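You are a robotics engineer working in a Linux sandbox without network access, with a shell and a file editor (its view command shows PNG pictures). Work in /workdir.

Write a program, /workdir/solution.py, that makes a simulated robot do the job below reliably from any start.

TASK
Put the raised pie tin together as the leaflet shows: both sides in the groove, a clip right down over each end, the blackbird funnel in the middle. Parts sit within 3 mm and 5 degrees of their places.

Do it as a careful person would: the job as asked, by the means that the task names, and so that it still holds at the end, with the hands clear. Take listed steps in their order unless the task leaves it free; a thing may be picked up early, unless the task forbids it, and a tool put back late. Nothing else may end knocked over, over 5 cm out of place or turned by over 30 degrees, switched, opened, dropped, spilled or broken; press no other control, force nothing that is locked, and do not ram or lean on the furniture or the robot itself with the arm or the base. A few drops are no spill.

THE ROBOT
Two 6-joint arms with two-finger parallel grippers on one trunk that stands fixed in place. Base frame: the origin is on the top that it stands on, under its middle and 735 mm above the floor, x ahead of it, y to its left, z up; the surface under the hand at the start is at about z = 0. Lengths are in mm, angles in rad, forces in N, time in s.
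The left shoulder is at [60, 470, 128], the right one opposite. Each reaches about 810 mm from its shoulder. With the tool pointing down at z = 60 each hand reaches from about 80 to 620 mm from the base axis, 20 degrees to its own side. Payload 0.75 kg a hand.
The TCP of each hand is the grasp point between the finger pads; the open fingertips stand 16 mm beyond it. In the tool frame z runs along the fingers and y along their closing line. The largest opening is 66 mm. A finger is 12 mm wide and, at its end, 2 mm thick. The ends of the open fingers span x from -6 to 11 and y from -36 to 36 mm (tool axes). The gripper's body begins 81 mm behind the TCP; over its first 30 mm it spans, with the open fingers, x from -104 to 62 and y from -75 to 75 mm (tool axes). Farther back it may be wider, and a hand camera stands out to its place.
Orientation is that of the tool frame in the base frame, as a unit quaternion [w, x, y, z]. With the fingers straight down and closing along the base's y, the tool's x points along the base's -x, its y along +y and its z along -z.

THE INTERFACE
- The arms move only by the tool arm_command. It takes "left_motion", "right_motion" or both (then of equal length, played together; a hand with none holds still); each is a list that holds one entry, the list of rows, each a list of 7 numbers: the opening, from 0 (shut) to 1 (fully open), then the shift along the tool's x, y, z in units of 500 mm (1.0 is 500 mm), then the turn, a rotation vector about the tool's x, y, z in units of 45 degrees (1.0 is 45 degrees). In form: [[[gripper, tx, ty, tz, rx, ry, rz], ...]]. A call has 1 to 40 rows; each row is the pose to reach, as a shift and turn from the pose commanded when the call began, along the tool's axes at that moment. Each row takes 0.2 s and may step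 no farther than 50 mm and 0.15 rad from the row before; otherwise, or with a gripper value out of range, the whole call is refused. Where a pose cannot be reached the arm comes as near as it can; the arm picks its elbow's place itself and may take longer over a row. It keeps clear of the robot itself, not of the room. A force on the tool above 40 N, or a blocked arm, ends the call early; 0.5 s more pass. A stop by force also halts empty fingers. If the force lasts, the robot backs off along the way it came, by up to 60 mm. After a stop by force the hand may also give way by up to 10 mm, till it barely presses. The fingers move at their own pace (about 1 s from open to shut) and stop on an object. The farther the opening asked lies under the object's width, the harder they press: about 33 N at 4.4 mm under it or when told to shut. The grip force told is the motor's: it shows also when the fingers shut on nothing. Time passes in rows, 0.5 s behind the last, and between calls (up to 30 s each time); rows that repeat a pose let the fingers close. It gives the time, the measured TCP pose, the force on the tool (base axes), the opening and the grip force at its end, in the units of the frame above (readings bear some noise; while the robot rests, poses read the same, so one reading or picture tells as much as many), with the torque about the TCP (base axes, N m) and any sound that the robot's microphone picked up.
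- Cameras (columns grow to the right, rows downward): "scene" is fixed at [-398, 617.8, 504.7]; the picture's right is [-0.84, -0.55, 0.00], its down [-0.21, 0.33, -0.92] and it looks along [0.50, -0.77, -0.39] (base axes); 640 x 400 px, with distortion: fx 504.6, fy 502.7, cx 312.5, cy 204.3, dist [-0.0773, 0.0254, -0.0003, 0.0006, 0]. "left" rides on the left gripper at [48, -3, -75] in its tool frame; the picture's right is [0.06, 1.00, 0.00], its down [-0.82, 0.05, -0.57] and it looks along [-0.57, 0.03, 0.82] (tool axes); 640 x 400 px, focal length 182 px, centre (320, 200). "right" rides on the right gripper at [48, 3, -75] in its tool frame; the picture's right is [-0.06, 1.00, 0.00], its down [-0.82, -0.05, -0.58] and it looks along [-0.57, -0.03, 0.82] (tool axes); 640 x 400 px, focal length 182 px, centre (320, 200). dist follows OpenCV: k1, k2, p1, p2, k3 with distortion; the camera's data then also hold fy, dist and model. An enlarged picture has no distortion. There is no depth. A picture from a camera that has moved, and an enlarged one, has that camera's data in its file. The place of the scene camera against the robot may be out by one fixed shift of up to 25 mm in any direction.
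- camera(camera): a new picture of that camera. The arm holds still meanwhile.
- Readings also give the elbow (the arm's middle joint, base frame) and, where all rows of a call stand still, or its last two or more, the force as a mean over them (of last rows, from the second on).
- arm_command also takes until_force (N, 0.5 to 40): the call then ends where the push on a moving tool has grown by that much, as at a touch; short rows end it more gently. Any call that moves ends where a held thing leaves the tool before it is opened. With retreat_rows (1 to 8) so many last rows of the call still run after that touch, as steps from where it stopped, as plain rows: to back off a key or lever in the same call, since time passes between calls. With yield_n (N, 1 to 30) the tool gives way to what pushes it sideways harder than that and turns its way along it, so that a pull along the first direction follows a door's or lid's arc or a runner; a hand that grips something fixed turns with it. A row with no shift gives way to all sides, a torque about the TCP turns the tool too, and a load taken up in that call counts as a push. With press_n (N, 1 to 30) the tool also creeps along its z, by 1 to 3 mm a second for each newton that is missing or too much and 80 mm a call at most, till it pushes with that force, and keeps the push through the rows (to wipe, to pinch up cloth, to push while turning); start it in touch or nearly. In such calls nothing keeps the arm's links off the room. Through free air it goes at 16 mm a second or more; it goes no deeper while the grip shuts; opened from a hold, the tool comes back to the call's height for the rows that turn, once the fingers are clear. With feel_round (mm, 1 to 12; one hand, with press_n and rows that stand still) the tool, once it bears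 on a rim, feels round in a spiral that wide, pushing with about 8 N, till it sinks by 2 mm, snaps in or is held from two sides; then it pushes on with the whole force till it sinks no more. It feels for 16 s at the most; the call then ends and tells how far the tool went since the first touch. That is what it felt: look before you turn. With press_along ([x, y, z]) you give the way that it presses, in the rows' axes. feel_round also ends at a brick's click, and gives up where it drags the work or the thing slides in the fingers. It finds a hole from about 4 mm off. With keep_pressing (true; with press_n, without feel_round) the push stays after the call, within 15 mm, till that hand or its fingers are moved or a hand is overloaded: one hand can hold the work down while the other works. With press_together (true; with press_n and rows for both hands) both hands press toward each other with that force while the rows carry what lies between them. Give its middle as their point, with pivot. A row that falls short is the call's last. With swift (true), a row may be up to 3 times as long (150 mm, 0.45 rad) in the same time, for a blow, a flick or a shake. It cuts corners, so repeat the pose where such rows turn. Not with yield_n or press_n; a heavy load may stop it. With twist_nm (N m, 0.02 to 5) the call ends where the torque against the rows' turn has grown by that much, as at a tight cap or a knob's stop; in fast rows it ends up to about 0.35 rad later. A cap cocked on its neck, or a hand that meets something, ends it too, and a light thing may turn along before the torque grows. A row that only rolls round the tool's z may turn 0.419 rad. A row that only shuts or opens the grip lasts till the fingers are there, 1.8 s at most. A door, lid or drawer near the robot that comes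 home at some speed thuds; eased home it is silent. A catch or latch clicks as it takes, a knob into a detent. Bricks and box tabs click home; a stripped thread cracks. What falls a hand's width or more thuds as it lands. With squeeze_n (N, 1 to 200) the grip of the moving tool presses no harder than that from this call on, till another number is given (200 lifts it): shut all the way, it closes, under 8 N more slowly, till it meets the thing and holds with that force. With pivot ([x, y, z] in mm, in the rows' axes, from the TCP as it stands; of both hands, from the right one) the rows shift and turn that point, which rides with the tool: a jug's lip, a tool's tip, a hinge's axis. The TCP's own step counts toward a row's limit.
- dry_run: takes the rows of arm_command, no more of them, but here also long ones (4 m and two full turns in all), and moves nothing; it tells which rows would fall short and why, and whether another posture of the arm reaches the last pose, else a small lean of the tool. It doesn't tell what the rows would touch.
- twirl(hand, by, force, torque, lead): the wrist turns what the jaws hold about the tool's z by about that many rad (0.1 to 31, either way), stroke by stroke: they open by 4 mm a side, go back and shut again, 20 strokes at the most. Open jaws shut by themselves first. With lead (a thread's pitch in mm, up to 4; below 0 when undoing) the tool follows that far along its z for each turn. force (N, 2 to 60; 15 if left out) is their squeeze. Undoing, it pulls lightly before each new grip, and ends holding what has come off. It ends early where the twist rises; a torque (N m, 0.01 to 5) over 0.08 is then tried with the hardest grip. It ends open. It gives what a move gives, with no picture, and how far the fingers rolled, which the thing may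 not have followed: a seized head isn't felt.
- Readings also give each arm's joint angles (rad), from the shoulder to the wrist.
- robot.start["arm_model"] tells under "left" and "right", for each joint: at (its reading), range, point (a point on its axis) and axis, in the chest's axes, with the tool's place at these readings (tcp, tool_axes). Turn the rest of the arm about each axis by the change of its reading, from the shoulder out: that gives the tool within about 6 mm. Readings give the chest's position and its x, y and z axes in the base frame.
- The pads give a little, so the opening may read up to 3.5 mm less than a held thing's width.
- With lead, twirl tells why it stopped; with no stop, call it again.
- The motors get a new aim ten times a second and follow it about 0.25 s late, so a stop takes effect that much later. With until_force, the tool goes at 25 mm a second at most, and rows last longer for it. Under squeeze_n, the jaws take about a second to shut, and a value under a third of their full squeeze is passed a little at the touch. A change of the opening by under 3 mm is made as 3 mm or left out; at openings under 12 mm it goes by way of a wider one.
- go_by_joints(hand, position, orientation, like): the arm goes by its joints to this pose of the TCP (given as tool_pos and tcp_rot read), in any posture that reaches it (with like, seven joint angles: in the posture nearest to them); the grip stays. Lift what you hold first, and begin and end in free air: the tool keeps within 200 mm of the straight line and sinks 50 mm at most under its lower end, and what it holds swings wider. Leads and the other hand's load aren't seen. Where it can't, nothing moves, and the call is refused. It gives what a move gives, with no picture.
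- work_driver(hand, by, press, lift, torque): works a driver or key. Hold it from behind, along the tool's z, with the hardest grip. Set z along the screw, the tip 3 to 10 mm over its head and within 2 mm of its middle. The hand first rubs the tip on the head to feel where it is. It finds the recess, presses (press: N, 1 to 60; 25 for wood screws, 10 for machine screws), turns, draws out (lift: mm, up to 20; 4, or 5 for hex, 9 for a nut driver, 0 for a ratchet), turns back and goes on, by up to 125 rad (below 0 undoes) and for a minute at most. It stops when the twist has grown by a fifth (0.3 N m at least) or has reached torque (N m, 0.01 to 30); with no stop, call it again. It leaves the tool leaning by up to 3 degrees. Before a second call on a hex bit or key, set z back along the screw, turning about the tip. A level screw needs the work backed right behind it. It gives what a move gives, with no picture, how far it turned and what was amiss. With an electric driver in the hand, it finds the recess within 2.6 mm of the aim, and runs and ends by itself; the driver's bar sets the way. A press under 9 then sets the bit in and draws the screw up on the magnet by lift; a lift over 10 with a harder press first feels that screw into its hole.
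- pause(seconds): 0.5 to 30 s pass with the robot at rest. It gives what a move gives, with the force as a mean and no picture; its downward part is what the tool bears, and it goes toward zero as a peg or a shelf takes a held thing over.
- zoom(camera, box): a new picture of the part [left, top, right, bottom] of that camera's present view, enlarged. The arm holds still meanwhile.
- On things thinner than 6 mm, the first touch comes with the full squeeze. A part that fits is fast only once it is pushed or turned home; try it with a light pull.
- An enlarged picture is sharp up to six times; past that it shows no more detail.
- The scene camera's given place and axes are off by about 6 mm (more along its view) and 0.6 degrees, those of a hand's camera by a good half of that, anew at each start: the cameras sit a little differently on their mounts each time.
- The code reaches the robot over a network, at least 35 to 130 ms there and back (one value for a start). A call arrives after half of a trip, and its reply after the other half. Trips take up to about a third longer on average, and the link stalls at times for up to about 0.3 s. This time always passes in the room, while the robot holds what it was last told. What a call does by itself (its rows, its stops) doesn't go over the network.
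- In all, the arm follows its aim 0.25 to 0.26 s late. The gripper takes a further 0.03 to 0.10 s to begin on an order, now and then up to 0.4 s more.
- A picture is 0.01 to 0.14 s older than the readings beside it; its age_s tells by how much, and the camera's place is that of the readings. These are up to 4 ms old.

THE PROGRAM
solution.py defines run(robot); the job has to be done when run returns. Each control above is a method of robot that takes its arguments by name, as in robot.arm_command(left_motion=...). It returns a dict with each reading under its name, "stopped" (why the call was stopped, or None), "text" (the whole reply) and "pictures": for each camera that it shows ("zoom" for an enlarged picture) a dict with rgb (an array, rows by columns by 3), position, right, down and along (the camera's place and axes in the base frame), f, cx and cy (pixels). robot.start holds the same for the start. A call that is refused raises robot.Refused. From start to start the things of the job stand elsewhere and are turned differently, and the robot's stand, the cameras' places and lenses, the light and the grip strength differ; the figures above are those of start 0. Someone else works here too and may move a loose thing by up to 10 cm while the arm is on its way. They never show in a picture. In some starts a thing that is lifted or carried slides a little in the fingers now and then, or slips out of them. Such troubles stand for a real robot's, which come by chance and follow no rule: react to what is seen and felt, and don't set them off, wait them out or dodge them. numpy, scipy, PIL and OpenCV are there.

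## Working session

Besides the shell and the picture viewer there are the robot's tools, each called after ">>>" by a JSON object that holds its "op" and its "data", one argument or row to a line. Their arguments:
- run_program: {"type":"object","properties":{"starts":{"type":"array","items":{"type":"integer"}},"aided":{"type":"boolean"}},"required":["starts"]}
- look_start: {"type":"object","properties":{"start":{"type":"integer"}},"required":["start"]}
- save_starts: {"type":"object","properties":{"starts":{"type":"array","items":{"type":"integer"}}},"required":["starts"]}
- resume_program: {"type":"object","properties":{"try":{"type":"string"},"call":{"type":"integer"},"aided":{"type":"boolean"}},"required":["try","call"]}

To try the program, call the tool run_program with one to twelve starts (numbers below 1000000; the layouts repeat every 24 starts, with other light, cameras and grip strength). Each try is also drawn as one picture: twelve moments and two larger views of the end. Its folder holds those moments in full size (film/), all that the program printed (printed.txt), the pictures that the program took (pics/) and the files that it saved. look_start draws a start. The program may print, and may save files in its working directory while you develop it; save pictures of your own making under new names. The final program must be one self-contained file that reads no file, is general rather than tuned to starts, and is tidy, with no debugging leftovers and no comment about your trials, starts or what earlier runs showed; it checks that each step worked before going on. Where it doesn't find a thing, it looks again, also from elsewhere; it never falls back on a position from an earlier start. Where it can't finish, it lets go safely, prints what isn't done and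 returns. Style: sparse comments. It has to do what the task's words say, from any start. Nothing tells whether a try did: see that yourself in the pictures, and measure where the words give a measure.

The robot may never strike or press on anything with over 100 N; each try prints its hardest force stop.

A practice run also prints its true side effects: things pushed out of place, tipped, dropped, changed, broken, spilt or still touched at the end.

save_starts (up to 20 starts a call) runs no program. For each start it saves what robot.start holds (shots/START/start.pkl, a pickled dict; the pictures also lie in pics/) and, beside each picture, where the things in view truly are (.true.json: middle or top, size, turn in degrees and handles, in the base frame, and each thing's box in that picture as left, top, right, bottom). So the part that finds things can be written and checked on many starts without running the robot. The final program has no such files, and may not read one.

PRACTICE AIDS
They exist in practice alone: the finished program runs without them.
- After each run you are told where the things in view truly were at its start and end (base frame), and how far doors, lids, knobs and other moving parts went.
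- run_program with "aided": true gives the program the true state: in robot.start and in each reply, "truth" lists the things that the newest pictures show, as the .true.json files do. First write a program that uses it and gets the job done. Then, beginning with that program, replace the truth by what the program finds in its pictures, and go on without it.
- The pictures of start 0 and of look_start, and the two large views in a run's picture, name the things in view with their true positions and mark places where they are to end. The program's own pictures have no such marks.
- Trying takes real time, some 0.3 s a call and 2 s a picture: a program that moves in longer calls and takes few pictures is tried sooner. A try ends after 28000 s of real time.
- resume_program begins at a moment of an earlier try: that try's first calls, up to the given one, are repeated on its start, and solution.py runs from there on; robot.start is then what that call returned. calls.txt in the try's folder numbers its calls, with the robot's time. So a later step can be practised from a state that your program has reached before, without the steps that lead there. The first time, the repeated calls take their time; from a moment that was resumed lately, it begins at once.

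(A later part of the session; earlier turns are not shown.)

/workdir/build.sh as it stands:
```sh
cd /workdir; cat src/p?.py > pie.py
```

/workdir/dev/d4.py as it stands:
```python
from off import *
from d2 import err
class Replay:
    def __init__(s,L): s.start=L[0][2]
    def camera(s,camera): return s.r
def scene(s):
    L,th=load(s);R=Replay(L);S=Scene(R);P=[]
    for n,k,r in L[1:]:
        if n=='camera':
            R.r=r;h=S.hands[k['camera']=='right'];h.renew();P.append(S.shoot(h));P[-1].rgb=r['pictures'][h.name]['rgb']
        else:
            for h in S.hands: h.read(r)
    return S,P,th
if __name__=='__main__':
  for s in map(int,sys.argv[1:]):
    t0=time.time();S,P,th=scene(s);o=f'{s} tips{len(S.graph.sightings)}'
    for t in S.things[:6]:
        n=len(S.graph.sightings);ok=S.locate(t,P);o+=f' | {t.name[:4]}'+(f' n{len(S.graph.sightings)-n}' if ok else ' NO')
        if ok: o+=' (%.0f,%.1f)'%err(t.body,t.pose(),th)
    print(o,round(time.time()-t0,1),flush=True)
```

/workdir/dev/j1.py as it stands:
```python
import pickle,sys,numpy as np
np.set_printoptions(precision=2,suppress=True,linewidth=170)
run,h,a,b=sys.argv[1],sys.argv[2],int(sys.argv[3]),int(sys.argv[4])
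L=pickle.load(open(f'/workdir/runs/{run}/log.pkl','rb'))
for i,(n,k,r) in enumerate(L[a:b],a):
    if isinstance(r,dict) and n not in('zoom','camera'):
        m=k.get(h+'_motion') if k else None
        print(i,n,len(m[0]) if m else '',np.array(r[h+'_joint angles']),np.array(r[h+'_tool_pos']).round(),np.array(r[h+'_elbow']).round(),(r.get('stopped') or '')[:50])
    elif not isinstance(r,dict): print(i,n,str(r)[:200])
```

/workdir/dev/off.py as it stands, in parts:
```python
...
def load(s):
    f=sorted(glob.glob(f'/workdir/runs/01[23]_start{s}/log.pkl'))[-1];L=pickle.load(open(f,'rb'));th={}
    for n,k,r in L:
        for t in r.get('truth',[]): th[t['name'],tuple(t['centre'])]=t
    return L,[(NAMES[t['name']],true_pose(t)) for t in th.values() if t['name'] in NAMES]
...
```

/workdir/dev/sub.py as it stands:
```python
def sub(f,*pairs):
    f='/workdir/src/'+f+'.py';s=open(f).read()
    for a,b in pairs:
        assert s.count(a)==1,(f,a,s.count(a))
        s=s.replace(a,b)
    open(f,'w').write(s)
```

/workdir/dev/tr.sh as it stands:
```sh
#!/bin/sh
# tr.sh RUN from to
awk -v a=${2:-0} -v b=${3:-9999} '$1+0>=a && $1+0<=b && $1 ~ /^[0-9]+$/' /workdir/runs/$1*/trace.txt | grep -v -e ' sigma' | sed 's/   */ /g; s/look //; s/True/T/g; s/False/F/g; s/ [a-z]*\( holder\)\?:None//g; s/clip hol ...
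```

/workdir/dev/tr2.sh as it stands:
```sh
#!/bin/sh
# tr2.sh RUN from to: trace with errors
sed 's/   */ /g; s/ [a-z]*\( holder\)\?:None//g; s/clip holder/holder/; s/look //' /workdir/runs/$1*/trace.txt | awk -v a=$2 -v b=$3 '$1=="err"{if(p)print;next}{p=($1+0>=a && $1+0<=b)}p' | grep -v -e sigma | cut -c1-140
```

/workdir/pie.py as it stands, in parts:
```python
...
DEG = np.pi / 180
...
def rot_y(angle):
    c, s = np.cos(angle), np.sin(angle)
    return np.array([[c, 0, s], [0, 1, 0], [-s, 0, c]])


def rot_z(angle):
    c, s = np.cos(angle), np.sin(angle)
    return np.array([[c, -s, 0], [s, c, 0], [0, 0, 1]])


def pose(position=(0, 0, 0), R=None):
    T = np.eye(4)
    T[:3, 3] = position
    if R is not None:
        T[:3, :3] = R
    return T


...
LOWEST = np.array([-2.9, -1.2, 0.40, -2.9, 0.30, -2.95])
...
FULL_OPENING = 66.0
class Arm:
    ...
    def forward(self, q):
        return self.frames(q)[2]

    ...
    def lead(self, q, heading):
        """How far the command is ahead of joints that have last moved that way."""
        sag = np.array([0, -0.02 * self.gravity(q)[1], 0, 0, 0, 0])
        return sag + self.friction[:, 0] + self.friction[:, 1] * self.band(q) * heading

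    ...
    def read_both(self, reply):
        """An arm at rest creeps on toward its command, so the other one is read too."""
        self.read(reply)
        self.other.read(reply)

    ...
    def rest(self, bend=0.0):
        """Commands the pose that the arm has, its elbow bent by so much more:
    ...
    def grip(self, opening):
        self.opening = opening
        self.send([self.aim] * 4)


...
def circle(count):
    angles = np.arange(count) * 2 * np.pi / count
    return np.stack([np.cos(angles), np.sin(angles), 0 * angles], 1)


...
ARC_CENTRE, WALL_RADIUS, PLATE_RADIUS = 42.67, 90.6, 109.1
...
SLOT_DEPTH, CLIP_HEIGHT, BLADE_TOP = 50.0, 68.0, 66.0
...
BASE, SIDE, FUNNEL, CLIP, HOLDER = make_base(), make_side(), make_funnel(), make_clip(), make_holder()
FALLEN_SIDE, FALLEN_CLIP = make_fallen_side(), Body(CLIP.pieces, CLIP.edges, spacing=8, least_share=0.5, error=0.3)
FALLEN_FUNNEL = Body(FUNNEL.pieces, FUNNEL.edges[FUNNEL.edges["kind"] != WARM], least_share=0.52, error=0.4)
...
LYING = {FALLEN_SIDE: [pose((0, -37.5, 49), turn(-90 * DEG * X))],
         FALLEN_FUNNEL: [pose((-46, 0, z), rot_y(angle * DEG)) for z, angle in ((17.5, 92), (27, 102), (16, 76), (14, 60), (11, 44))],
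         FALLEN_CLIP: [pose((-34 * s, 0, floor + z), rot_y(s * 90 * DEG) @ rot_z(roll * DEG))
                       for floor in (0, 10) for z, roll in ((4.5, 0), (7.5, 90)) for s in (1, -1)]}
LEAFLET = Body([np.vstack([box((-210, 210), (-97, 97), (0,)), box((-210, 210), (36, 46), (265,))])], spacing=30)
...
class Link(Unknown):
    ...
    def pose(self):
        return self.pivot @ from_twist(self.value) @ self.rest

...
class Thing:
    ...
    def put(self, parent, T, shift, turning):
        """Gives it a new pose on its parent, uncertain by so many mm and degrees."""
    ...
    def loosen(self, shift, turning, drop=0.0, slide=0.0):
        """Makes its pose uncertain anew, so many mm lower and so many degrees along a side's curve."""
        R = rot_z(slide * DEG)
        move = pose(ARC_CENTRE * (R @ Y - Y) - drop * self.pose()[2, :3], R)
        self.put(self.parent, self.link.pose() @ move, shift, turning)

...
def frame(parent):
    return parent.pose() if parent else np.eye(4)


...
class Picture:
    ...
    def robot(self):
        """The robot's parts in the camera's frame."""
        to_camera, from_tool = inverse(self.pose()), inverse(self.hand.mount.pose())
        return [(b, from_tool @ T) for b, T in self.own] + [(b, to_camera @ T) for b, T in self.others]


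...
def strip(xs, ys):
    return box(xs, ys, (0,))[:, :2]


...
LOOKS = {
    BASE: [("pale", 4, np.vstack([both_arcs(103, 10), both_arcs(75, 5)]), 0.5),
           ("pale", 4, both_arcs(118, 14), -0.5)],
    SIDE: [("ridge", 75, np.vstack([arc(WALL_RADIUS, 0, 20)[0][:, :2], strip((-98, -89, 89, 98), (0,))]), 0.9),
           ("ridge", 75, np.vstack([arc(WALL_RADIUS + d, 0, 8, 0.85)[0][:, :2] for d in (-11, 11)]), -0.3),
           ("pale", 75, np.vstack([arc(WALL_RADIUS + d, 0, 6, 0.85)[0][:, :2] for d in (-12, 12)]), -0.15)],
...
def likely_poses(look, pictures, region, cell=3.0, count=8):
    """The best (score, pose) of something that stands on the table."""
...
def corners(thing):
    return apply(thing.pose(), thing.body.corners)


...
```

```bash
cd /workdir && cat src/p4.py
```

```text
# ---------------------------------------------------------------- vision

FOCUS, FRAME = 181.5, np.array([640, 400])


def ramp(value, low, high):
    return np.clip((value - low) / (high - low), 0, 1)


def warmth(colours):
    return (colours[..., 0] - colours[..., 2]) / (colours[..., 0] + colours[..., 2] + 0.2)


def framing(points):
    """The part of a hand camera's view that holds these points, given in its frame, with a margin."""
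    pixels = (points[:, :2] / np.maximum(points[:, 2:], 20) * FOCUS + FRAME / 2).clip(0, FRAME)
    margin = 6 + 10 * FOCUS / max(np.median(points[:, 2]), 50)
    size = FRAME * np.clip(((np.ptp(pixels, axis=0) + 2 * margin) / FRAME).max(), 1 / 6, 1)
    return ((pixels.min(0) + pixels.max(0) - size) / 2).clip(0, FRAME - size), size


class Picture:
    """A hand camera's picture, with colours relative to the table top's."""

    def __init__(self, hand, data):
        rgb = data["rgb"].astype(np.float32)
        self.hand, self.f, self.features = hand, data["f"], None
        self.size = np.array(rgb.shape[1::-1])
        self.centre = np.array([data["cx"], data["cy"]]) - 0.5
        r, g, b = rgb[::4, ::4].reshape(-1, 3).T
        blue = (b > 1.2 * r) & (g > 1.07 * r) & (b > 0.97 * g) & (b > 50)
        if blue.mean() > 0.05:
            tint = np.median([r[blue], g[blue], b[blue]], axis=1)
            hand.tint = tint if self.f < 250 else hand.tint * tint[1] / hand.tint[1]
        self.colours = rgb / hand.tint.astype(np.float32)
        hand.q = (hand.q + hand.backward(camera_pose(data) @ inverse(hand.given_mount))) / 2
        self.stances = {hand: hand.chain(), hand.other: hand.other.chain()}
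        self.chain = self.stances[hand] + [hand.mount]
        self.own = [(body, inverse(hand.tool()) @ T) for body, T in hand.bodies()[:2]]
        self.others = hand.other.bodies() + hand.bodies()[4:]

    def pose(self):
        return chain_pose(self.chain)

    def chain_to(self, thing):
        return self.stances[thing.parent] + [thing.link] if thing.parent in self.stances else thing.chain()

    def project(self, points):
        return points[..., :2] / np.maximum(points[..., 2:], 1) * self.f + self.centre

    def covers(self, points):
        pixels = self.project(points)
        return (points[..., 2] > 15) & ((pixels > 3) & (pixels < self.size - 4)).all(-1)

    def robot(self):
        """The robot's parts in the camera's frame."""
        to_camera, from_tool = inverse(self.pose()), inverse(self.hand.mount.pose())
        return [(b, from_tool @ T) for b, T in self.own] + [(b, to_camera @ T) for b, T in self.others]


def visible_edges(body, T, blockers, covers):
    """The edges of a body that a camera sees; all poses are in the camera's frame."""
    eye = inverse(T)[:3, 3]
    facing = np.einsum("nkj,nj->nk", body.edges["faces"], eye - body.edges["point"]) > 0
    edges = body.edges[(facing[:, 0] != facing[:, 1]) & covers(apply(T, body.edges["point"]))]
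    sight = unit(edges["point"] - eye)
    edges = edges[np.linalg.norm(np.cross(sight, edges["tangent"]), axis=1) > 0.2]
    outside = edges["point"] + 0.4 * edges["outward"] * edges["outline"][:, None]
    edges = edges[~body.hides(eye, outside, -0.2, np.where(edges["outline"], 1000.0, -2.5))]
    middle = apply(T, body.centre)
    for blocker, B in blockers:
        centre = apply(B, blocker.centre)
        share = np.clip(centre @ middle / (middle @ middle), 0, 1)
        if len(edges) and np.linalg.norm(centre - share * middle) < blocker.radius + body.radius:
            back, margin = inverse(B), -0.5 if blocker is body else 1.0
            edges = edges[~blocker.hides(back[:3, 3], apply(back @ T, edges["point"]), margin, -4.0)]
    return edges


def edge_geometry(edges, T, f):
    """Each edge point in the camera's frame, its outward direction in the picture, and how far
    it moves that way, in pixels, with a twist of the body."""
    R, points = T[:3, :3], apply(T, edges["point"])
    across = np.cross(points, edges["tangent"] @ R.T)
    across *= np.where(((edges["outward"] @ R.T) * across).sum(1) < 0, -1, 1)[:, None]
    across /= np.linalg.norm(across[:, :2], axis=1, keepdims=True) + 1e-9
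    slope = across * (f / np.maximum(points[:, 2:], 1)) @ R
    return points, across[:, :2], np.hstack([slope, np.cross(edges["point"], slope)])


def edge_response(picture, edges, pixels, normals, offsets, grain, scale):
    """How strongly, and how clearly, each edge shows at offsets of half a grain along its normal,
    and which bright rims are lost in a background as bright."""
    spots = pixels[:, None] + offsets[:, None] * normals[:, None]
    aside = grain * normals[:, None, ::-1] * [1, -1]
    colours = sum(cv2.remap(picture.colours, (spots + k * aside).astype(np.float32), None, cv2.INTER_LINEAR,
                            borderMode=cv2.BORDER_REPLICATE) for k in (-1, 0, 1)) / 3
    kind = edges["kind"][:, None]
    value = np.select([kind == DARK, kind == WARM], [-colours.mean(-1), warmth(colours)], colours[..., 0])
    response = -6 * gaussian_filter1d(value, 2, order=1, mode="nearest")
    slopes = 6 * gaussian_filter1d(colours, 2, axis=1, order=1, mode="nearest")
    response = np.where(kind == STEP, np.hypot(slopes.mean(-1), 3 * slopes.std(-1)), response)
    level = np.where(kind == WARM, 0.4, np.abs(gaussian_filter1d(value, 5, mode="nearest")) + 0.15)

    def beside(profiles, millimetres):
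        shift = (np.sign(millimetres) * (np.abs(millimetres) * 2 * scale / grain + 3)).round().astype(int)
        return np.take_along_axis(profiles, (np.arange(len(offsets)) + shift[:, None]).clip(0, len(offsets) - 1), 1)

    smooth = gaussian_filter1d(value, 1.5, mode="nearest")
    height = np.where(kind == RIDGE, 2 * (smooth - np.maximum(beside(smooth, -1), beside(smooth, 1))), response)
    clarity = np.tanh(np.maximum(height, 0) / level / 0.4)
    clarity *= np.where(kind == ON_TABLE, ramp(beside(warmth(colours), 4), 0.2, 0.1), 1)
    crest = gaussian_filter1d(value, max(1.5, 1.3 * np.median(scale) / grain), mode="nearest")
    inside, outside = (beside(smooth, millimetres)[:, len(offsets) // 2] for millimetres in (-1.5, 1.5))
    outshone = (edges["kind"] == RIDGE) & (outside > 1.6) & (outside > 1.25 * inside)
    return np.where(kind == RIDGE, crest, response), clarity, outshone


def edge_weights(scale):
    return 1 / (0.35 ** 2 + (0.15 * scale) ** 2) / max(1, len(scale) / 25)


def model_doubt(body, edges, T):
    """The covariance of the twist by which errors of the model and of the readings mislead a fit."""
    middle = edges["point"].mean(0)
    sight, levers = middle - inverse(T)[:3, 3], edges["point"] - middle
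    zoom, *turning = (body.error / (1 + np.linalg.norm(np.cross(levers, axis), axis=1).max())
                      for axis in (unit(sight), X, Y, Z))
    twists = np.column_stack([adjoint(inverse(T)) * spread(0.1, 0.045), np.append(zoom * sight, np.zeros(3)),
                              adjoint(pose(middle)) * spread(body.error, np.degrees(turning))])
    return twists @ twists.T


def condense(J, misses, weights, floor):
    """Turns many edges into six weighted equations that are no surer than a floor."""
    Q, R = np.linalg.qr(J * np.sqrt(weights)[:, None])
    whiten = np.linalg.inv(np.linalg.cholesky(np.eye(6) + R @ floor @ R.T))
    return whiten @ R, -whiten @ Q.T @ (misses * np.sqrt(weights))


class Match:
    """A body's pose in a camera's frame, from its edges and a Gaussian expectation."""

    def __init__(self, picture, body, T, covariance, blockers, rng):
        self.T, self.count, self.share = T, 0, 0.0
        self.fresh, self.in_view, self.good = True, False, False
        for stage in range(7):
            if stage in (0, 3):
                edges = visible_edges(body, self.T, blockers, picture.covers)
                if len(edges) < 14:
                    return
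            if stage == 0:
                doubt = covariance + model_doubt(body, edges, T)
                prior, step = np.linalg.inv(doubt), np.zeros(6)
            points, normals, J = edge_geometry(edges, self.T, picture.f)
            scale = picture.f / np.maximum(points[:, 2], 15)
            grain = max(0.7, 0.25 * np.median(scale))
            reach = min(3 * np.sqrt(((J @ doubt) * J).sum(1).max()), 90 * grain)
            if stage == 0:
                least_share = body.least_share * (0.75 if reach < 4 * np.median(scale) else 1)
            offsets = np.arange(-(n := int(2 * reach / grain) + 14), n + 1) * grain / 2
            pixels = picture.project(points)
            response, score, outshone = edge_response(picture, edges, pixels, normals, offsets, grain, scale)
            move, window = np.zeros(6), max(2 * grain, reach / 5)
            if reach > 3 * grain:
                move = self.search(score, J, doubt, prior, step, grain, window, rng)
            found, clarity = self.peaks(response, score, offsets, J @ move, window)
            for width in np.geomspace(window, max(grain, window / 3), 4):
                weight = clarity * edge_weights(scale) / (1 + ((found - J @ move) / width) ** 2) ** 2
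                information = J.T @ (J * weight[:, None])
                move = np.linalg.solve(information + prior, J.T @ (weight * found) - prior @ step)
            step = step + move
            self.T, doubt = T @ from_twist(step), doubt * 0.2
        left = found - J @ move
        agreeing = (np.abs(left) < np.maximum(0.9, 0.45 * scale)) & (clarity > 0.3)
        self.count, self.share = agreeing.sum(), agreeing.sum() / max(1, (agreeing | ~outshone).sum())
        self.in_view, self.good = True, self.count >= 12 and self.share > least_share
        self.surprise = np.sqrt(step @ prior @ step)
        self.edges, self.agreeing, self.left = edges, agreeing, left
        self.weights, self.miss = condense(J, left, weight, model_doubt(body, edges, self.T))

    @staticmethod
    def search(score, J, doubt, prior, step, grain, window, rng):
        """The likeliest of many random moves."""
        tolerant = cv2.dilate(score.astype(np.float32), np.ones((1, 2 * int(window / grain) + 1), np.uint8))
        moves = rng.standard_normal((1500, 6)) @ np.linalg.cholesky(doubt).T * rng.uniform(0, 1.5, (1500, 1))
        columns = (moves @ J.T * 2 / grain + score.shape[1] / 2).astype(int).clip(0, score.shape[1] - 1)
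        support = tolerant[np.arange(len(J)), columns].mean(1)
        return moves[np.argmax(60 * support - 0.5 * (((moves + step) @ prior) * (moves + step)).sum(1))]

    @staticmethod
    def peaks(response, score, offsets, expected, window):
        before, here, after = response[:, :-2], response[:, 1:-1], response[:, 2:]
        nearness = np.exp(-0.5 * ((offsets[1:-1] - expected[:, None]) / window) ** 2)
        merit = score[:, 1:-1] * ((here >= before) & (here > after)) * (nearness > 0.05)
        best = np.arange(len(merit)), (merit * nearness).argmax(1)
        bend = np.minimum(before[best] - 2 * here[best] + after[best], -1e-9)
        fine = np.clip((before[best] - after[best]) / (2 * bend), -0.5, 0.5) * (offsets[1] - offsets[0])
        return offsets[1:-1][best[1]] + fine, merit[best]
```

```bash
cd /workdir/dev && k=$(grep "exp: tip" ../runs/032_start213/trace.txt | awk '{print $1}'); sh tr.sh 032_start213 $k $((k+50)) | head -20; python j1.py 032_start213 right $((k+18)) $((k+45)) | cut -c1-170
```

```text
126 exp: tip 45 T
132 TROUBLE exp: dropped
137 TROUBLE the right hand stopped: stopped in row 10 (right hand): the arm was blocked (upper arm on something outside); the commanded pose is now the measured
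141 TROUBLE the right hand stopped: stopped in row 7 (right hand): the arm was blocked (upper arm on something outside); the commanded pose is now the measured 
162 searched [-700. 604.] 8 [('side', T)] si81/84s0 si39/46s1 si80/83s0 si39/46s1 si80/83s0 si40/46s1
162 side right [23. 45. 72.] -16 base
165 reviewed si80/81s3
166 right 293 side:T si79/81s2
170 right 265 side:T si38/44s2
172 right 239 side:T si32/39s0 si30/40s1 si26/37s1 si28/48s1 si25/57s1 si27/61s1
173 settle 1
174 gripped 2.6 [-0.6 0.4 0.9 -0. -0. -0. ]
176 right 235 side:T si14/20s2
176 lifted 2.6 [ 2. -0.3 0.9 0.2 -0. -1.8]
176 deliver base [0. 0. 4.]
144 arm_command 4 [ 0.86 -0.95  0.    2.64 -0.28  1.02  2.23] [ 208. -368.  140.] [ -76. -630.  350.] stopped in row 1 (right hand): the arm was blocked
145 pause  [ 0.86 -0.95  0.    2.64 -0.28  1.02  2.23] [ 208. -368.  140.] [ -76. -630.  350.] 
146 go_by_joints  [ 0.86 -0.95  0.    2.64 -0.28  1.02  2.23] [ 208. -368.  141.] [ -76. -630.  350.] 
147 arm_command  [ 0.86 -0.95  0.    2.64 -0.28  1.02  2.23] [ 208. -368.  141.] [ -77. -630.  350.] 
149 arm_command 26 [ 0.8  -0.21  0.    1.64 -0.05  1.66  0.79] [ 279. -259.  276.] [  58. -472.  434.] 
151 arm_command  [ 0.8  -0.21  0.    1.64 -0.05  1.66  0.79] [ 280. -259.  276.] [  58. -472.  434.] 
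153 arm_command  [ 0.8  -0.2   0.    1.63 -0.05  1.66  0.79] [ 280. -259.  277.] [  58. -472.  434.] 
155 arm_command  [ 0.8  -0.2   0.    1.63 -0.05  1.66  0.79] [ 280. -259.  277.] [  58. -472.  434.] 
157 arm_command 19 [ 1.15  0.08  0.    1.35  0.02  1.64 -0.25] [ 220. -109.  265.] [  95. -394.  422.] 
159 arm_command 20 [ 0.74 -0.16  0.    1.61  0.17  1.87  0.78] [ 240. -262.  276.] [  68. -462.  434.] 
161 arm_command 9 [ 0.72 -0.19  0.    1.75  0.3   2.03  0.62] [ 186. -289.  265.] [  61. -469.  434.] 
163 arm_command  [ 0.72 -0.19  0.    1.76  0.3   2.03  0.62] [ 185. -290.  265.] [  60. -470.  434.] 
164 arm_command 22 [ 0.95 -0.2   0.    2.09 -0.22  1.37  2.09] [ 248. -283.  147.] [  59. -472.  434.] 
167 arm_command 4 [ 0.95 -0.2   0.    2.09 -0.22  1.36  2.09] [ 247. -283.  145.] [  59. -472.  434.] 
168 arm_command 4 [ 0.95 -0.2   0.    2.09 -0.22  1.36  2.09] [ 247. -283.  144.] [  60. -471.  434.] 
169 arm_command 8 [ 0.92 -0.17  0.    2.19 -0.23  1.23  2.09] [ 252. -291.  110.] [  65. -463.  434.] 
```

```bash
cd /workdir/dev && python - <<'EOF'
from sub import sub
sub('p1',
('''        self.width = reply[self.name + "_grip_width"]
''','''        self.angles = np.array(reply[self.name + "_joint angles"])
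        self.width = reply[self.name + "_grip_width"]
'''),
('''        reply = self.robot.pause(seconds=0.5)
        self.read_both(reply)
        self.aim = self.forward(self.q + self.lead(self.q, 0) + bend * np.array([0, -0.5, 1, 0, -0.5, 0]))
        orientation''','''        self.read_both(self.robot.pause(seconds=0.5))
        q, like = self.q + self.lead(self.q, 0) + bend * np.array([0, -0.5, 1, 0, -0.5, 0]), self.angles.copy()
        self.aim, like[1::2] = self.forward(q), q[[1, 2, 4]]
        orientation'''),
('''                                                   orientation=orientation.tolist(),
                                                   like=list(reply[self.name + "_joint angles"])))''',
'''                                                   orientation=orientation.tolist(), like=like.tolist()))'''))
sub('p8',
('''        if hand.q[2] < LOWEST[2] - 0.05:  # a stretched elbow could bend the wrong way
            hand.rest(bend=0.55 - hand.q[2])''','''        if hand.angles[3] < LOWEST[2] - 0.05:  # a stretched elbow could bend the wrong way
            hand.rest(bend=0.6 - hand.q[2])'''),
('''            thing.loosen(5, 5, np.clip(corners(thing)[:, 2].min(), 0, 45) if thing.body is FUNNEL else 0)''',
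'''            thing.loosen(5, 5, thing.sunk(np.clip(corners(thing)[:, 2].min(), 0, 45) if thing.body is FUNNEL else 0))'''))
sub('p3',
('''    def loosen(self, shift, turning, drop=0.0, slide=0.0):
        """Makes its pose uncertain anew, so many mm lower and so many degrees along a side's curve."""
        R = rot_z(slide * DEG)
        move = pose(ARC_CENTRE * (R @ Y - Y) - drop * self.pose()[2, :3], R)
        self.put(self.parent, self.link.pose() @ move, shift, turning)
''','''    def loosen(self, shift, turning, move=pose()):
        """Makes its pose uncertain anew, after a move in its own frame."""
        self.put(self.parent, self.link.pose() @ move, shift, turning)

    def sunk(self, drop):
        return pose(-drop * self.pose()[2, :3])
'''))
sub('p6',
('''            guesses += [(3, 3, 0, slide) for slide in (-28, -20, -13, -7, 7, 13, 20, 28)]
''','''            slides = [rot_z(angle * DEG) for angle in (-28, -20, -13, -7, 7, 13, 20, 28)]
            guesses += [(3, 3, pose(ARC_CENTRE * (R @ Y - Y), R)) for R in slides]
        if guesses and thing.body is FALLEN_CLIP:
            guesses.append((4, 4, pose(CLIP_HEIGHT * Z, rot_y(np.pi))))
'''),
('''[(5, 5, drop) for drop in''','''[(5, 5, thing.sunk(drop)) for drop in'''),
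('''if the thing has shifted or slid."""''','''if the thing has shifted or slid, or lies the other way round."""'''),
('''        if thing.kind is CLIP and thing.last is not None and thing.last[2, 2] > 0.9 and thing.last[2, 3] < 5:
            found.append((np.inf, CLIP, [thing.last]))
''',''),
('''likely_poses(LOOKS[body], pictures, region) if body in LOOKS else []:''','''likely_poses(LOOKS[body], pictures, region) if body else []:'''),
('''for P in LYING.get(body, [np.eye(4)])]))''','''for P in POSTURES.get(body, [np.eye(4)])]))'''),
('''pictures)) if fallen else poses[0]''','''pictures)) if poses[1:] else poses[0]'''),
('''(6, 7) if fallen else (4, 5)''','''(6, 7) if thing.body in POSTURES else (4, 5)'''))
sub('p5',
('''    FALLEN_SIDE: [("pale", z, strip((-x''','''    CLIP: [("yellow", z, strip((0,), (0,)), 0.22) for z in (25, 45, 62)] + [("yellow", 45, 22 * circle(8)[:, :2], -0.3)],
    FALLEN_SIDE: [("pale", z, strip((-x'''),
('''FUNNEL: 0.35, LEAFLET''','''FUNNEL: 0.35, CLIP: 0.5, LEAFLET'''),
('''               FALLEN_SIDE: 0.5, FALLEN_FUNNEL: 0.5, FALLEN_CLIP: 0.5}
''','''               FALLEN_SIDE: 0.5, FALLEN_FUNNEL: 0.5, FALLEN_CLIP: 0.5}
POSTURES = {**LYING, CLIP: [pose(R=rot_z(angle * DEG)) for angle in range(0, 180, 20)]}
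'''))
EOF
cd .. && sh build.sh && cd dev && time python d25.py 032_start209 032_start210 032_start221 026_start209 026_start210 029_start402 2>&1 | cut -c1-300
```

```text
   scores [(0.77, 123, -117), (0.69, 468, 51), (0.58, 174, -135)]
   scores [(0.41, 495, 39), (0.33, 120, -138), (0.33, 114, -105)]
032_start209 clip upright ['114/119', '100/104', '106/119', '24/32'] err [-2.4  0.8 -0.2] tilt 3/0 axis [ 0. -0.  1.] xz 0.0 5s
   scores [(0.45, 102, -27), (0.38, 522, 132), (0.33, 54, -231)]
   scores [(0.35, 558, 117), (0.21, 525, 129), (0.21, 153, -180)]
032_start210 clip upright ['111/116', '92/97', '82/85', '96/112', '94/118', '68/83'] err [-7.7  1.8  1.1] tilt 2/0 axis [ 0. -0.  1.] xz 0.0 6s
   scores [(0.8, 72, -210), (0.57, 447, 168), (0.34, 510, 111)]
   scores [(0.65, 129, -132), (0.34, 138, -99), (0.33, 120, -165)]
032_start221 clip lying ['72/75', '67/75', '70/79', '97/120', '16/20'] err [-6.3  1.8  0.3] tilt 90/89 axis [ 0.3  0.9 -0. ] xz 0.0 6s
   plan left lean 56 to [310.7 329.5   0. ] tilt 0 0s
   scores [(0.78, 123, -114), (0.73, 468, 51), (0.54, 657, 417)]
   scores [(0.83, 183, -54), (0.43, 498, 39), (0.32, 114, -105)]
026_start209 clip lying ['81/81', '79/82', '111/120', '96/119', '23/24'] err [-0.3  0.4  0.9] tilt 91/90 axis [-0.7  0.7 -0. ] xz -1.0 6s
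   plan left lean 56 to [244.6 320.2   0. ] tilt 0 1s
   scores [(0.83, 51, -222), (0.39, 516, 135), (0.38, 42, -174)]
   scores [(0.5, 204, -132), (0.46, 36, -216), (0.35, 561, 117)]
026_start210 clip lying ['32/32', '22/22', '82/116', '71/112'] err [-8.  -1.7 -0.4] tilt 98/93 axis [ 0.7 -0.7 -0.1] xz 1.0 5s
   no hand can move the clip 126s
   scores [(0.62, 57, -234), (0.57, 39, -174), (0.53, 426, 45)]
   scores [(0.58, 48, -240), (0.34, 42, -207), (0.31, 561, 117)]
029_start402 clip lying ['67/77', '41/53'] err [-8.2  1.8 -9.5] tilt 92/90 axis [ 0.1 -1.  -0. ] xz 1.0 4s
   plan right lean 90 to [ 172.5 -191.     0. ] tilt 0 3s
real	2m46.697s
user	3m24.550s
sys	0m1.730s
```

```bash
cd /workdir && cat > dev/plan.json <<'EOF'
{"209":["clip",1,0.4],"210":["clip",2,0.5],"221":["clip",1,0.6],"222":["clip",1,0.3],"223":["clip",2,0.3],"224":["funnel",1,0.4]}
EOF
```

```text
(no output)
```

>>> {"op": "run_program", "data": {
  "starts": [426,57,404,209,210,221,222,223,224],
  "aided": true
}}

```text
start 426: the program ran to its end; ended at 180 s after 91 calls; force stops 0; side effects: none; picture: runs/033_start426/film.png
truly, at the start (base frame, mm): pie tin base middle [189.0, -15.0, 9.0], turned -102.0 degrees; fluted tin side middle [275.0, 274.0, 38.0], turned -106.0 degrees; fluted tin side middle [260.0, -335.0, 38.0], turned 110.0 degrees; copper clip middle [43.0, -165.0, 50.0], turned -77.0 degrees; copper clip middle [57.0, -224.0, 50.0], turned -77.0 degrees; blackbird pie funnel middle [96.0, 243.0, 46.0], turned -141.0 degrees; leaflet middle [500.0, 66.0, 133.0], turned -102.0 degrees
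truly, at the end (base frame, mm): pie tin base middle [189.0, -15.0, 9.0], turned -102.0 degrees; fluted tin side middle [275.0, 274.0, 38.0], turned -106.0 degrees; fluted tin side middle [260.0, -335.0, 38.0], turned 110.0 degrees; copper clip middle [43.0, -165.0, 50.0], turned -77.0 degrees; copper clip middle [57.0, -224.0, 50.0], turned -77.0 degrees; blackbird pie funnel middle [96.0, 243.0, 46.0], turned -141.0 degrees; clip holder middle [50.0, -194.0, 33.0], turned -77.0 degrees; leaflet middle [500.0, 66.0, 133.0], turned -102.0 degrees
d: stopped in row 22 (left hand): the arm was blocked; the commanded pose is now the measured one
the funnel: the left hand stopped: stopped in row 20 (left hand): the arm was blocked; the commanded pose is now the measured one
the funnel: the left hand stopped: stopped in row 19 (left hand): the arm was blocked; the commanded pose is now the measured one
the funnel: the left hand stopped: stopped in row 19 (left hand): the arm was blocked; the commanded pose is now the measured one
the funnel: the left hand stopped: stopped in row 18 (left hand): the arm was blocked; the commanded pose is now the measured one
the funnel: the left hand stopped: stopped in row 18 (left hand): the arm was blocked; the commanded pose is now the measured one
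the funnel: the left hand stopped: stopped in row 18 (left hand): the arm was blocked; the commanded pose is now the measured one
the funnel: the left hand stopped: stopped in row 18 (left hand): the arm was blocked; the commanded pose is now the measured one
the funnel: the left hand stopped: stopped in row 18 (left hand): the arm was blocked; the commanded pose is now the measured one
Not done: the funnel, the first side, the second side, the first clip, the second clip
clearing the hands: the left hand stopped: stopped in row 29 (left hand): the arm was blocked; the commanded pose is now the measured one
clearing the hands: the left hand stopped: stopped in row 28 (left hand): the arm was blocked; the commanded pose is now the measured one
clearing the hands: the left hand stopped: stopped in row 25 (left hand): the arm was blocked; the commanded pose is now the measured one
clearing the hands: the left hand stopped: stopped in row 22 (left hand): the arm was blocked; the commanded pose is now the measured one
clearing the hands: the left hand stopped: stopped in row 22 (left hand): the arm was blocked; the commanded pose is now the measured one
clearing the hands: the left hand stopped: stopped in row 22 (left hand): the arm was blocked; the commanded pose is now the measured one
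clearing the hands: the left hand stopped: stopped in row 22 (left hand): the arm was blocked; the commanded pose is now the measured one
clearing the hands: the left hand stopped: stopped in row 22 (left hand): the arm was blocked; the commanded pose is now the measured one
clearing the hands: the left hand stopped: stopped in row 22 (left hand): the arm was blocked; the commanded pose is now the measured one
Not done: the hands aren't clear

start 57: the program ran to its end; ended at 528 s after 276 calls; force stops 0; side effects: none; picture: runs/033_start57/film.png
truly, at the start (base frame, mm): pie tin base middle [228.0, -79.0, 9.0], turned 162.0 degrees; fluted tin side middle [138.0, 211.0, 38.0], turned -93.0 degrees; fluted tin side middle [316.0, -317.0, 38.0], turned 113.0 degrees; copper clip middle [66.0, -236.0, 50.0], turned -124.0 degrees; copper clip middle [32.0, -286.0, 50.0], turned -124.0 degrees; blackbird pie funnel middle [90.0, 73.0, 46.0], turned 0.0 degrees; leaflet middle [484.0, 36.0, 133.0], turned -93.0 degrees; clip holder middle [49.0, -261.0, 33.0], turned -124.0 degrees
truly, at the end (base frame, mm): pie tin base middle [228.0, -77.0, 9.0], turned 162.0 degrees; fluted tin side middle [236.0, -54.0, 42.0], turned -18.0 degrees; fluted tin side middle [220.0, -100.0, 42.0], turned 162.0 degrees; copper clip middle [144.0, -49.0, 63.0], turned -19.0 degrees; copper clip middle [313.0, -105.0, 63.0], turned -18.0 degrees; blackbird pie funnel middle [228.0, -78.0, 57.0], turned -18.0 degrees; clip holder middle [49.0, -261.0, 33.0], turned -124.0 degrees

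start 404: the program ran to its end; ended at 620 s after 307 calls; force stops 0; side effects: none; picture: runs/033_start404/film.png
truly, at the start (base frame, mm): pie tin base middle [186.0, -6.0, 9.0], turned 49.0 degrees; fluted tin side middle [106.0, 265.0, 38.0], turned 146.0 degrees; fluted tin side middle [290.0, -352.0, 38.0], turned 29.0 degrees; copper clip middle [32.0, -272.0, 50.0], turned -68.0 degrees; copper clip middle [55.0, -328.0, 50.0], turned -68.0 degrees; blackbird pie funnel middle [-5.0, -127.0, 46.0], turned -121.0 degrees; leaflet middle [437.0, -24.0, 133.0], turned -89.0 degrees; clip holder middle [44.0, -300.0, 33.0], turned -68.0 degrees
truly, at the end (base frame, mm): pie tin base middle [187.0, -6.0, 9.0], turned 49.0 degrees; fluted tin side middle [205.0, -22.0, 42.0], turned -131.0 degrees; fluted tin side middle [168.0, 11.0, 42.0], turned 49.0 degrees; copper clip middle [128.0, -73.0, 63.0], turned -131.0 degrees; copper clip middle [247.0, 62.0, 63.0], turned 49.0 degrees; blackbird pie funnel middle [187.0, -5.0, 57.0], turned -131.0 degrees; clip holder middle [44.0, -300.0, 33.0], turned -67.0 degrees

start 209: the program ran to its end; ended at 883 s after 425 calls; force stops 0; side effects: none; picture: runs/033_start209/film.png
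truly, at the start (base frame, mm): pie tin base middle [253.0, 63.0, 9.0], turned 88.0 degrees; fluted tin side middle [333.0, 355.0, 38.0], turned 47.0 degrees; fluted tin side middle [283.0, -281.0, 38.0], turned -100.0 degrees; copper clip middle [124.0, -118.0, 50.0], turned -64.0 degrees; copper clip middle [150.0, -172.0, 50.0], turned -64.0 degrees; blackbird pie funnel middle [158.0, 238.0, 46.0], turned 21.0 degrees; leaflet middle [495.0, -67.0, 133.0], turned -103.0 degrees; clip holder middle [137.0, -145.0, 33.0], turned -64.0 degrees
truly, at the end (base frame, mm): pie tin base middle [255.0, 62.0, 9.0], turned 87.0 degrees; fluted tin side middle [230.0, 63.0, 42.0], turned 87.0 degrees; fluted tin side middle [280.0, 61.0, 42.0], turned -93.0 degrees; copper clip middle [259.0, 151.0, 63.0], turned -93.0 degrees; copper clip middle [250.0, -27.0, 63.0], turned 86.0 degrees; blackbird pie funnel middle [255.0, 62.0, 57.0], turned 87.0 degrees; clip holder middle [137.0, -145.0, 33.0], turned -65.0 degrees
the first clip: exp: dropped

start 210: the program ran to its end; ended at 999 s after 444 calls; force stops 0; side effects: none; picture: runs/033_start210/film.png
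truly, at the start (base frame, mm): pie tin base middle [189.0, -15.0, 9.0], turned -102.0 degrees; fluted tin side middle [275.0, 274.0, 38.0], turned -106.0 degrees; fluted tin side middle [260.0, -335.0, 38.0], turned 110.0 degrees; copper clip middle [43.0, -165.0, 50.0], turned -77.0 degrees; copper clip middle [57.0, -224.0, 50.0], turned -77.0 degrees; blackbird pie funnel middle [96.0, 243.0, 46.0], turned -141.0 degrees; leaflet middle [500.0, 66.0, 133.0], turned -102.0 degrees
truly, at the end (base frame, mm): pie tin base middle [189.0, -14.0, 9.0], turned -102.0 degrees; fluted tin side middle [165.0, -8.0, 42.0], turned 77.0 degrees; fluted tin side middle [213.0, -20.0, 42.0], turned -103.0 degrees; copper clip middle [170.0, -102.0, 63.0], turned -102.0 degrees; copper clip middle [209.0, 73.0, 63.0], turned 78.0 degrees; blackbird pie funnel middle [189.0, -15.0, 57.0], turned 76.0 degrees; clip holder middle [49.0, -195.0, 33.0], turned -78.0 degrees
the second clip: exp: dropped
the second clip: the clip isn't where it was
the second clip: the clip isn't where it was
the second clip: the clip isn't where it was

start 221: the program ran to its end; ended at 823 s after 376 calls; force stops 0; side effects: none; picture: runs/033_start221/film.png
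truly, at the start (base frame, mm): pie tin base middle [192.0, 84.0, 9.0], turned -30.0 degrees; fluted tin side middle [199.0, 319.0, 38.0], turned 51.0 degrees; fluted tin side middle [195.0, -313.0, 38.0], turned -74.0 degrees; copper clip middle [76.0, -208.0, 50.0], turned -106.0 degrees; copper clip middle [59.0, -266.0, 50.0], turned -106.0 degrees; blackbird pie funnel middle [13.0, 192.0, 46.0], turned 51.0 degrees
truly, at the end (base frame, mm): pie tin base middle [193.0, 83.0, 9.0], turned -29.0 degrees; fluted tin side middle [205.0, 105.0, 42.0], turned -29.0 degrees; fluted tin side middle [181.0, 61.0, 42.0], turned 151.0 degrees; copper clip middle [115.0, 127.0, 63.0], turned -29.0 degrees; copper clip middle [272.0, 39.0, 63.0], turned 151.0 degrees; blackbird pie funnel middle [193.0, 83.0, 57.0], turned -28.0 degrees; clip holder middle [66.0, -237.0, 33.0], turned -106.0 degrees
the second side: the side isn't where it was
the first clip: exp: dropped

start 222: the program ran to its end; ended at 716 s after 328 calls; force stops 0; side effects: none; picture: runs/033_start222/film.png
truly, at the start (base frame, mm): pie tin base middle [172.0, -115.0, 9.0], turned 10.0 degrees; fluted tin side middle [233.0, 135.0, 38.0], turned 36.0 degrees; fluted tin side middle [296.0, -346.0, 38.0], turned -90.0 degrees; copper clip middle [72.0, -264.0, 50.0], turned -63.0 degrees; copper clip middle [99.0, -318.0, 50.0], turned -63.0 degrees; blackbird pie funnel middle [106.0, 7.0, 46.0], turned -55.0 degrees; clip holder middle [86.0, -291.0, 33.0], turned -63.0 degrees
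truly, at the end (base frame, mm): pie tin base middle [172.0, -115.0, 9.0], turned 10.0 degrees; fluted tin side middle [169.0, -90.0, 42.0], turned 9.0 degrees; fluted tin side middle [176.0, -139.0, 42.0], turned -171.0 degrees; copper clip middle [161.0, -207.0, 5.0], turned -44.0 degrees; copper clip middle [83.0, -129.0, 63.0], turned 10.0 degrees; blackbird pie funnel middle [173.0, -115.0, 57.0], turned 9.0 degrees; clip holder middle [85.0, -292.0, 33.0], turned -63.0 degrees
the first clip: exp: dropped
the first clip: the clip isn't where it was
the second clip: no hand can move the clip
the second clip: no hand can move the clip
the second clip: no hand can move the clip
the second clip: no hand can move the clip
the second clip: no hand can move the clip
the second clip: no hand can move the clip
the second clip: no hand can move the clip
the second clip: no hand can move the clip
the second clip: no hand can move the clip
Not done: the second clip

start 223: the program ran to its end; ended at 692 s after 322 calls; force stops 0; side effects: none; picture: runs/033_start223/film.png
truly, at the start (base frame, mm): pie tin base middle [156.0, 22.0, 9.0], turned 77.0 degrees; fluted tin side middle [301.0, 399.0, 38.0], turned -146.0 degrees; fluted tin side middle [242.0, -248.0, 38.0], turned 112.0 degrees; copper clip middle [89.0, -143.0, 50.0], turned -89.0 degrees; blackbird pie funnel middle [18.0, 110.0, 46.0], turned 149.0 degrees
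truly, at the end (base frame, mm): pie tin base middle [156.0, 22.0, 9.0], turned 77.0 degrees; fluted tin side middle [131.0, 28.0, 42.0], turned 78.0 degrees; fluted tin side middle [180.0, 18.0, 42.0], turned -102.0 degrees; copper clip middle [175.0, 111.0, 63.0], turned -103.0 degrees; copper clip middle [137.0, -66.0, 63.0], turned -102.0 degrees; blackbird pie funnel middle [156.0, 22.0, 57.0], turned 78.0 degrees; clip holder middle [90.0, -173.0, 33.0], turned -89.0 degrees
the funnel: the funnel has slid in the fingers
the second clip: exp: dropped

start 224: the program ran to its end; ended at 791 s after 369 calls; force stops 0; side effects: none; picture: runs/033_start224/film.png
truly, at the start (base frame, mm): pie tin base middle [174.0, -47.0, 9.0], turned -174.0 degrees; fluted tin side middle [178.0, -282.0, 38.0], turned 88.0 degrees; fluted tin side middle [105.0, 301.0, 38.0], turned -165.0 degrees; copper clip middle [228.0, 116.0, 50.0], turned 102.0 degrees; copper clip middle [216.0, 175.0, 50.0], turned 102.0 degrees; blackbird pie funnel middle [317.0, -231.0, 46.0], turned -104.0 degrees; clip holder middle [222.0, 146.0, 33.0], turned 102.0 degrees
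truly, at the end (base frame, mm): pie tin base middle [139.0, -70.0, 9.0], turned -169.0 degrees; fluted tin side middle [143.0, -95.0, 42.0], turned -170.0 degrees; fluted tin side middle [135.0, -46.0, 42.0], turned 10.0 degrees; copper clip middle [52.0, -86.0, 63.0], turned -167.0 degrees; copper clip middle [227.0, -54.0, 63.0], turned 10.0 degrees; blackbird pie funnel middle [139.0, -70.0, 57.0], turned 10.0 degrees; clip holder middle [222.0, 145.0, 33.0], turned 101.0 degrees
the funnel: exp: dropped
the funnel: the funnel hangs too low
the first clip: the clip hangs too low
```

```bash
cd /workdir/dev && python j1.py 033_start426 left 0 9 | cut -c1-150; python j1.py 033_start57 left 0 4| cut -c1-150;  python j1.py 033_start404 left 0 4| cut -c1-150; python - <<'EOF'
import pickle,re
L=pickle.load(open('/workdir/runs/033_start426/log.pkl','rb'))
print(L[2][1]);print(re.sub(r'\n(left|right|chest|time).*','',L[2][2]['text'])[:500]);print(L[0][2]['arm_model']['left'] if 'arm_model' in L[0][2] else L[0][2].keys())
EOF
```

```text
0 start  [1.13 0.92 0.   0.15 0.   2.09 1.12] [288. -14. 207.] [177. 222. 263.] 
1 pause  [1.13 0.92 0.   0.15 0.   2.09 1.12] [288. -14. 207.] [177. 222. 263.] 
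2 go_by_joints  [1.13 0.97 0.   0.04 0.   2.16 1.12] [286. -10. 209.] [180. 216. 248.] 
3 arm_command 22 [ 0.95  0.83  0.    0.04 -0.04  2.21  0.93] [360.  66. 282.] [213. 258. 288.] stopped in row 22 (left hand): the arm was blocked
4 pause  [ 0.95  0.83  0.    0.04 -0.04  2.21  0.93] [360.  66. 282.] [213. 258. 288.] 
5 go_by_joints  [ 0.95  0.82  0.    0.04 -0.04  2.2   0.93] [360.  65. 284.] [212. 259. 288.] 
6 pause  [ 0.95  0.83  0.    0.07 -0.04  2.19  0.93] [362.  63. 275.] [213. 258. 288.] 
7 go_by_joints  [ 0.95  0.84  0.    0.04 -0.04  2.21  0.93] [360.  65. 277.] [214. 257. 284.] 
8 arm_command 20 [ 0.92  0.81  0.    0.05 -0.05  2.2   0.89] [373.  78. 287.] [218. 265. 291.] stopped in row 20 (left hand): the arm was blocked
0 start  [1.13 0.89 0.   0.21 0.   2.06 1.12] [287. -14. 205.] [175. 225. 269.] 
1 pause  [1.13 0.89 0.   0.21 0.   2.06 1.12] [287. -13. 206.] [175. 225. 270.] 
2 go_by_joints  [1.13 0.73 0.   0.57 0.   1.88 1.12] [284.  -7. 194.] [164. 249. 312.] 
3 arm_command 20 [ 0.8  -0.21  0.    1.65 -0.05  1.64  0.79] [281. 259. 273.] [ 58. 472. 434.] 
0 start  [1.13 0.87 0.   0.25 0.   2.04 1.12] [287. -12. 207.] [174. 228. 276.] 
1 pause  [ 1.13  0.87  0.    0.25 -0.    2.05  1.12] [288. -12. 207.] [174. 228. 276.] 
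2 go_by_joints  [ 1.13  0.72  0.    0.59 -0.    1.87  1.12] [284.  -4. 194.] [163. 251. 315.] 
3 arm_command 20 [ 0.79 -0.21  0.    1.65 -0.04  1.65  0.79] [281. 260. 273.] [ 58. 472. 434.] 
{'hand': 'left', 'position': [282.9535957596577, -4.008259306698873, 214.19383949615388], 'orientation': [0.0038928364587601945, 0.004049174303848971, 0.9999563817254081, -0.007462215380973784], 'like': [1.131, 0.6727475961879251, 0.0, 0.598, 0.0, 1.8540233908134858, 1.122]}
time_s: 2.3
{'at': [1.1308, 0.91647, 0.0, 0.15516, 0.0007, 2.08567, 1.12172], 'range': [[-3.05433, 3.05433], [-1.81514, 1.22173], [0.0, 0.0], [0.03491, 3.10669], [-3.05433, 3.05433], [-1.8326, 2.19911], [-3.05433, 3.05433]], 'point': [[60.0, 470.0, -48.0], [60.0, 470.0, 0.0], [60.0, 470.0, 0.0], [176.8, 221.8, 135.4], [251.7, 63.0, 231.1], [289.1, -16.5, 279.0], [288.3, -15.0, 174.2]], 'axis': [[0.0, 0.0, -1.0], [0.9047, 0.426, 0.0], [0.0, 0.0, 0.0], [0.9047, 0.426, 0.0], [-0.374, 0.7944, -0.4786], [0.9048, 0.4257, -0.0006], [0.0072, -0.014, 0.9999]], 'slides': [False, False, False, False, False, False, False], 'tcp': [287.7, -13.7, 79.2], 'tool_axes': [[-0.9999, 0.0084, 0.0065], [0.0085, 0.9999, 0.0139], [-0.0064, 0.014, -0.9999]]}
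```

```bash
cd /workdir/dev && python - <<'EOF'
from sub import sub
sub('p1',('np.array([0, -0.5, 1, 0, -0.5, 0])','np.array([0, -0.6, 1, 0, -0.4, 0])'))
sub('p8',
('''        if hand.angles[3] < LOWEST[2] - 0.05:  # a stretched elbow could bend the wrong way
            hand.rest(bend=0.6 - hand.q[2])
''',''),
('''            hand.grip(FULL_OPENING)

''','''            hand.grip(FULL_OPENING)
        if hand.angles[3] < LOWEST[2] - 0.05:  # a stretched elbow could bend the wrong way
            hand.rest(bend=1.1 - hand.q[2])

'''))
EOF
cd .. && sh build.sh && cd dev; k=$(grep "exp: drop at" ../runs/033_start224/trace.txt | awk '{print $1}'); sh tr2.sh 033_start224 $k 9999 | grep -v -e "down \[" -e "^ err" | grep -A7 -B12 -e "too low" | cut -c1-130; grep -n "err base" ../runs/033_start224/trace.txt | wc -l
```

```text
 36 exp: drop at [225. -58. 44.]
 38 TROUBLE exp: dropped
 38 deliver base [ 0. 0. 11.]
 44 right 182 base:True funnel:True fu27/125s1 fu36/126s0 fu34/127s2 fu87/131s1 fu93/132s1 fu86/132s3
 46 left 704 base:True funnel:True fu35/60s3 fu54/63s1 fu77/134s2
 48 left 672 base:True funnel:True fu59/80s1 fu61/78s0
 48 staged 26.2 [-0.7 0. 2.1 -0.5 3.3 -0.1]
 48 TROUBLE the funnel hangs too low
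 58 right 406 funnel:True fu78/135s1 fu80/134s0
 59 over the table [ 345. -150. 0.] 0
 86 searched [-708. 600.] 8 [('leaflet', False), ('funnel', True)]
 86 funnel right [ 0. 0. 38.] 0 base
 90 reviewed si38/47s1
 91 funnel right [ 0. 0. 38.] 0 base fu84/106s1 fu84/106s1
 94 reviewed si57/70s1 fu96/137s1 fu99/137s0
--
229 right 1084 holder:True clip:True cl47/47s4 cl27/29s1
233 right 1086 clip:True cl24/28s2
235 right 1084 clip:True cl27/27s3
236 settle 1 [[-0.4, 0.1, 0.1]]
237 gripped 15.1 [-0.2 0.4 0. -0. -0. -0. ]
239 right 1002 cl11/17s4 cl7/17s2
239 lifted 15.0 [0. 0. 0. 0. 0. 0.]
239 deliver base [-90. 0. 29.]
247 right 1002 clip:True cl16/21s2 cl20/21s3
249 left 1084 side:True clip:True cl74/74s2 cl72/72s2 cl72/76s3 cl18/72s1 cl12/45s1 cl39/48s1
251 left 1084 side:True side:True clip:True si15/15s4 si32/32s2 cl70/72s2
251 staged 15.0 [-8.4 0. 12. -0.6 12. -0.2]
251 TROUBLE the clip hangs too low
252 deliver base [-90. 0. 29.]
255 right 875 base:True clip:True ba15/19s1 ba15/19s0 cl32/47s1 cl18/19s2
257 left 1084 side:True clip:True si30/31s2 cl74/75s1
257 staged 15.0 [ 0.4 -0. -0.3 -0. -0.2 0.1]
259 right 875 base:True clip:True ba12/15s0 cl37/48s1 cl30/94s1
261 left 1084 side:True side:True clip:True si20/22s2 si29/33s2 cl73/77s1
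262 settle 1 [[-0.6, 0.2, 0.2]]
0
```

```bash
cd /workdir/dev && python - <<'EOF'
import pickle
L=pickle.load(open('/workdir/runs/033_start224/log.pkl','rb'))
last=None
for i,(n,k,r) in enumerate(L):
    if isinstance(r,dict):
        for e in r.get('truth') or []:
            if 'base' in e['name']:
                c=[round(v) for v in e['centre']]+[round(e['yaw'])]
                if last is None or max(abs(a-b) for a,b in zip(c,last))>1: print(i,n,c);last=c
EOF
sh tr2.sh 033_start222 236 275 | grep -v -e "down \[" | cut -c1-130 | tail -22
```

```text
0 start [174, -47, 9, -174]
40 arm_command [170, -47, 9, -174]
41 arm_command [155, -51, 9, -172]
42 arm_command [150, -57, 9, -170]
43 arm_command [145, -65, 9, -169]
49 arm_command [139, -69, 9, -169]
249 searched [-696. 608.] 8 [('clip', False)] cl6/26s1 cl8/51s1 cl47/118s4 cl11/43s2 cl6/42s1 cl8/44s1
265 searched [-696. 608.] 8 [('clip', True)] cl17/111s1 cl37/42s1 cl53/92s2 cl41/79s2 cl53/95s2 cl53/95s2
265 clip right [-2. 0. 66.] -8 base
268 reviewed cl34/59s2 cl38/60s1 cl8/100s1 cl33/89s3 cl74/74s1
269 right 955 holder:True clip:True cl28/28s3 cl73/73s1
 err clip[ 1.9 3.1 -0.4 -0.2]t0 holder[2. 3.1 0. 0.2]t0
273 right 807 clip:True cl74/74s1
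 err clip[ 1.9 3.1 -0.4 -0.4]t0
275 right 653 clip:True cl75/75s1
 err clip[ 1.9 3.1 -0.5 -0.4]t0
```

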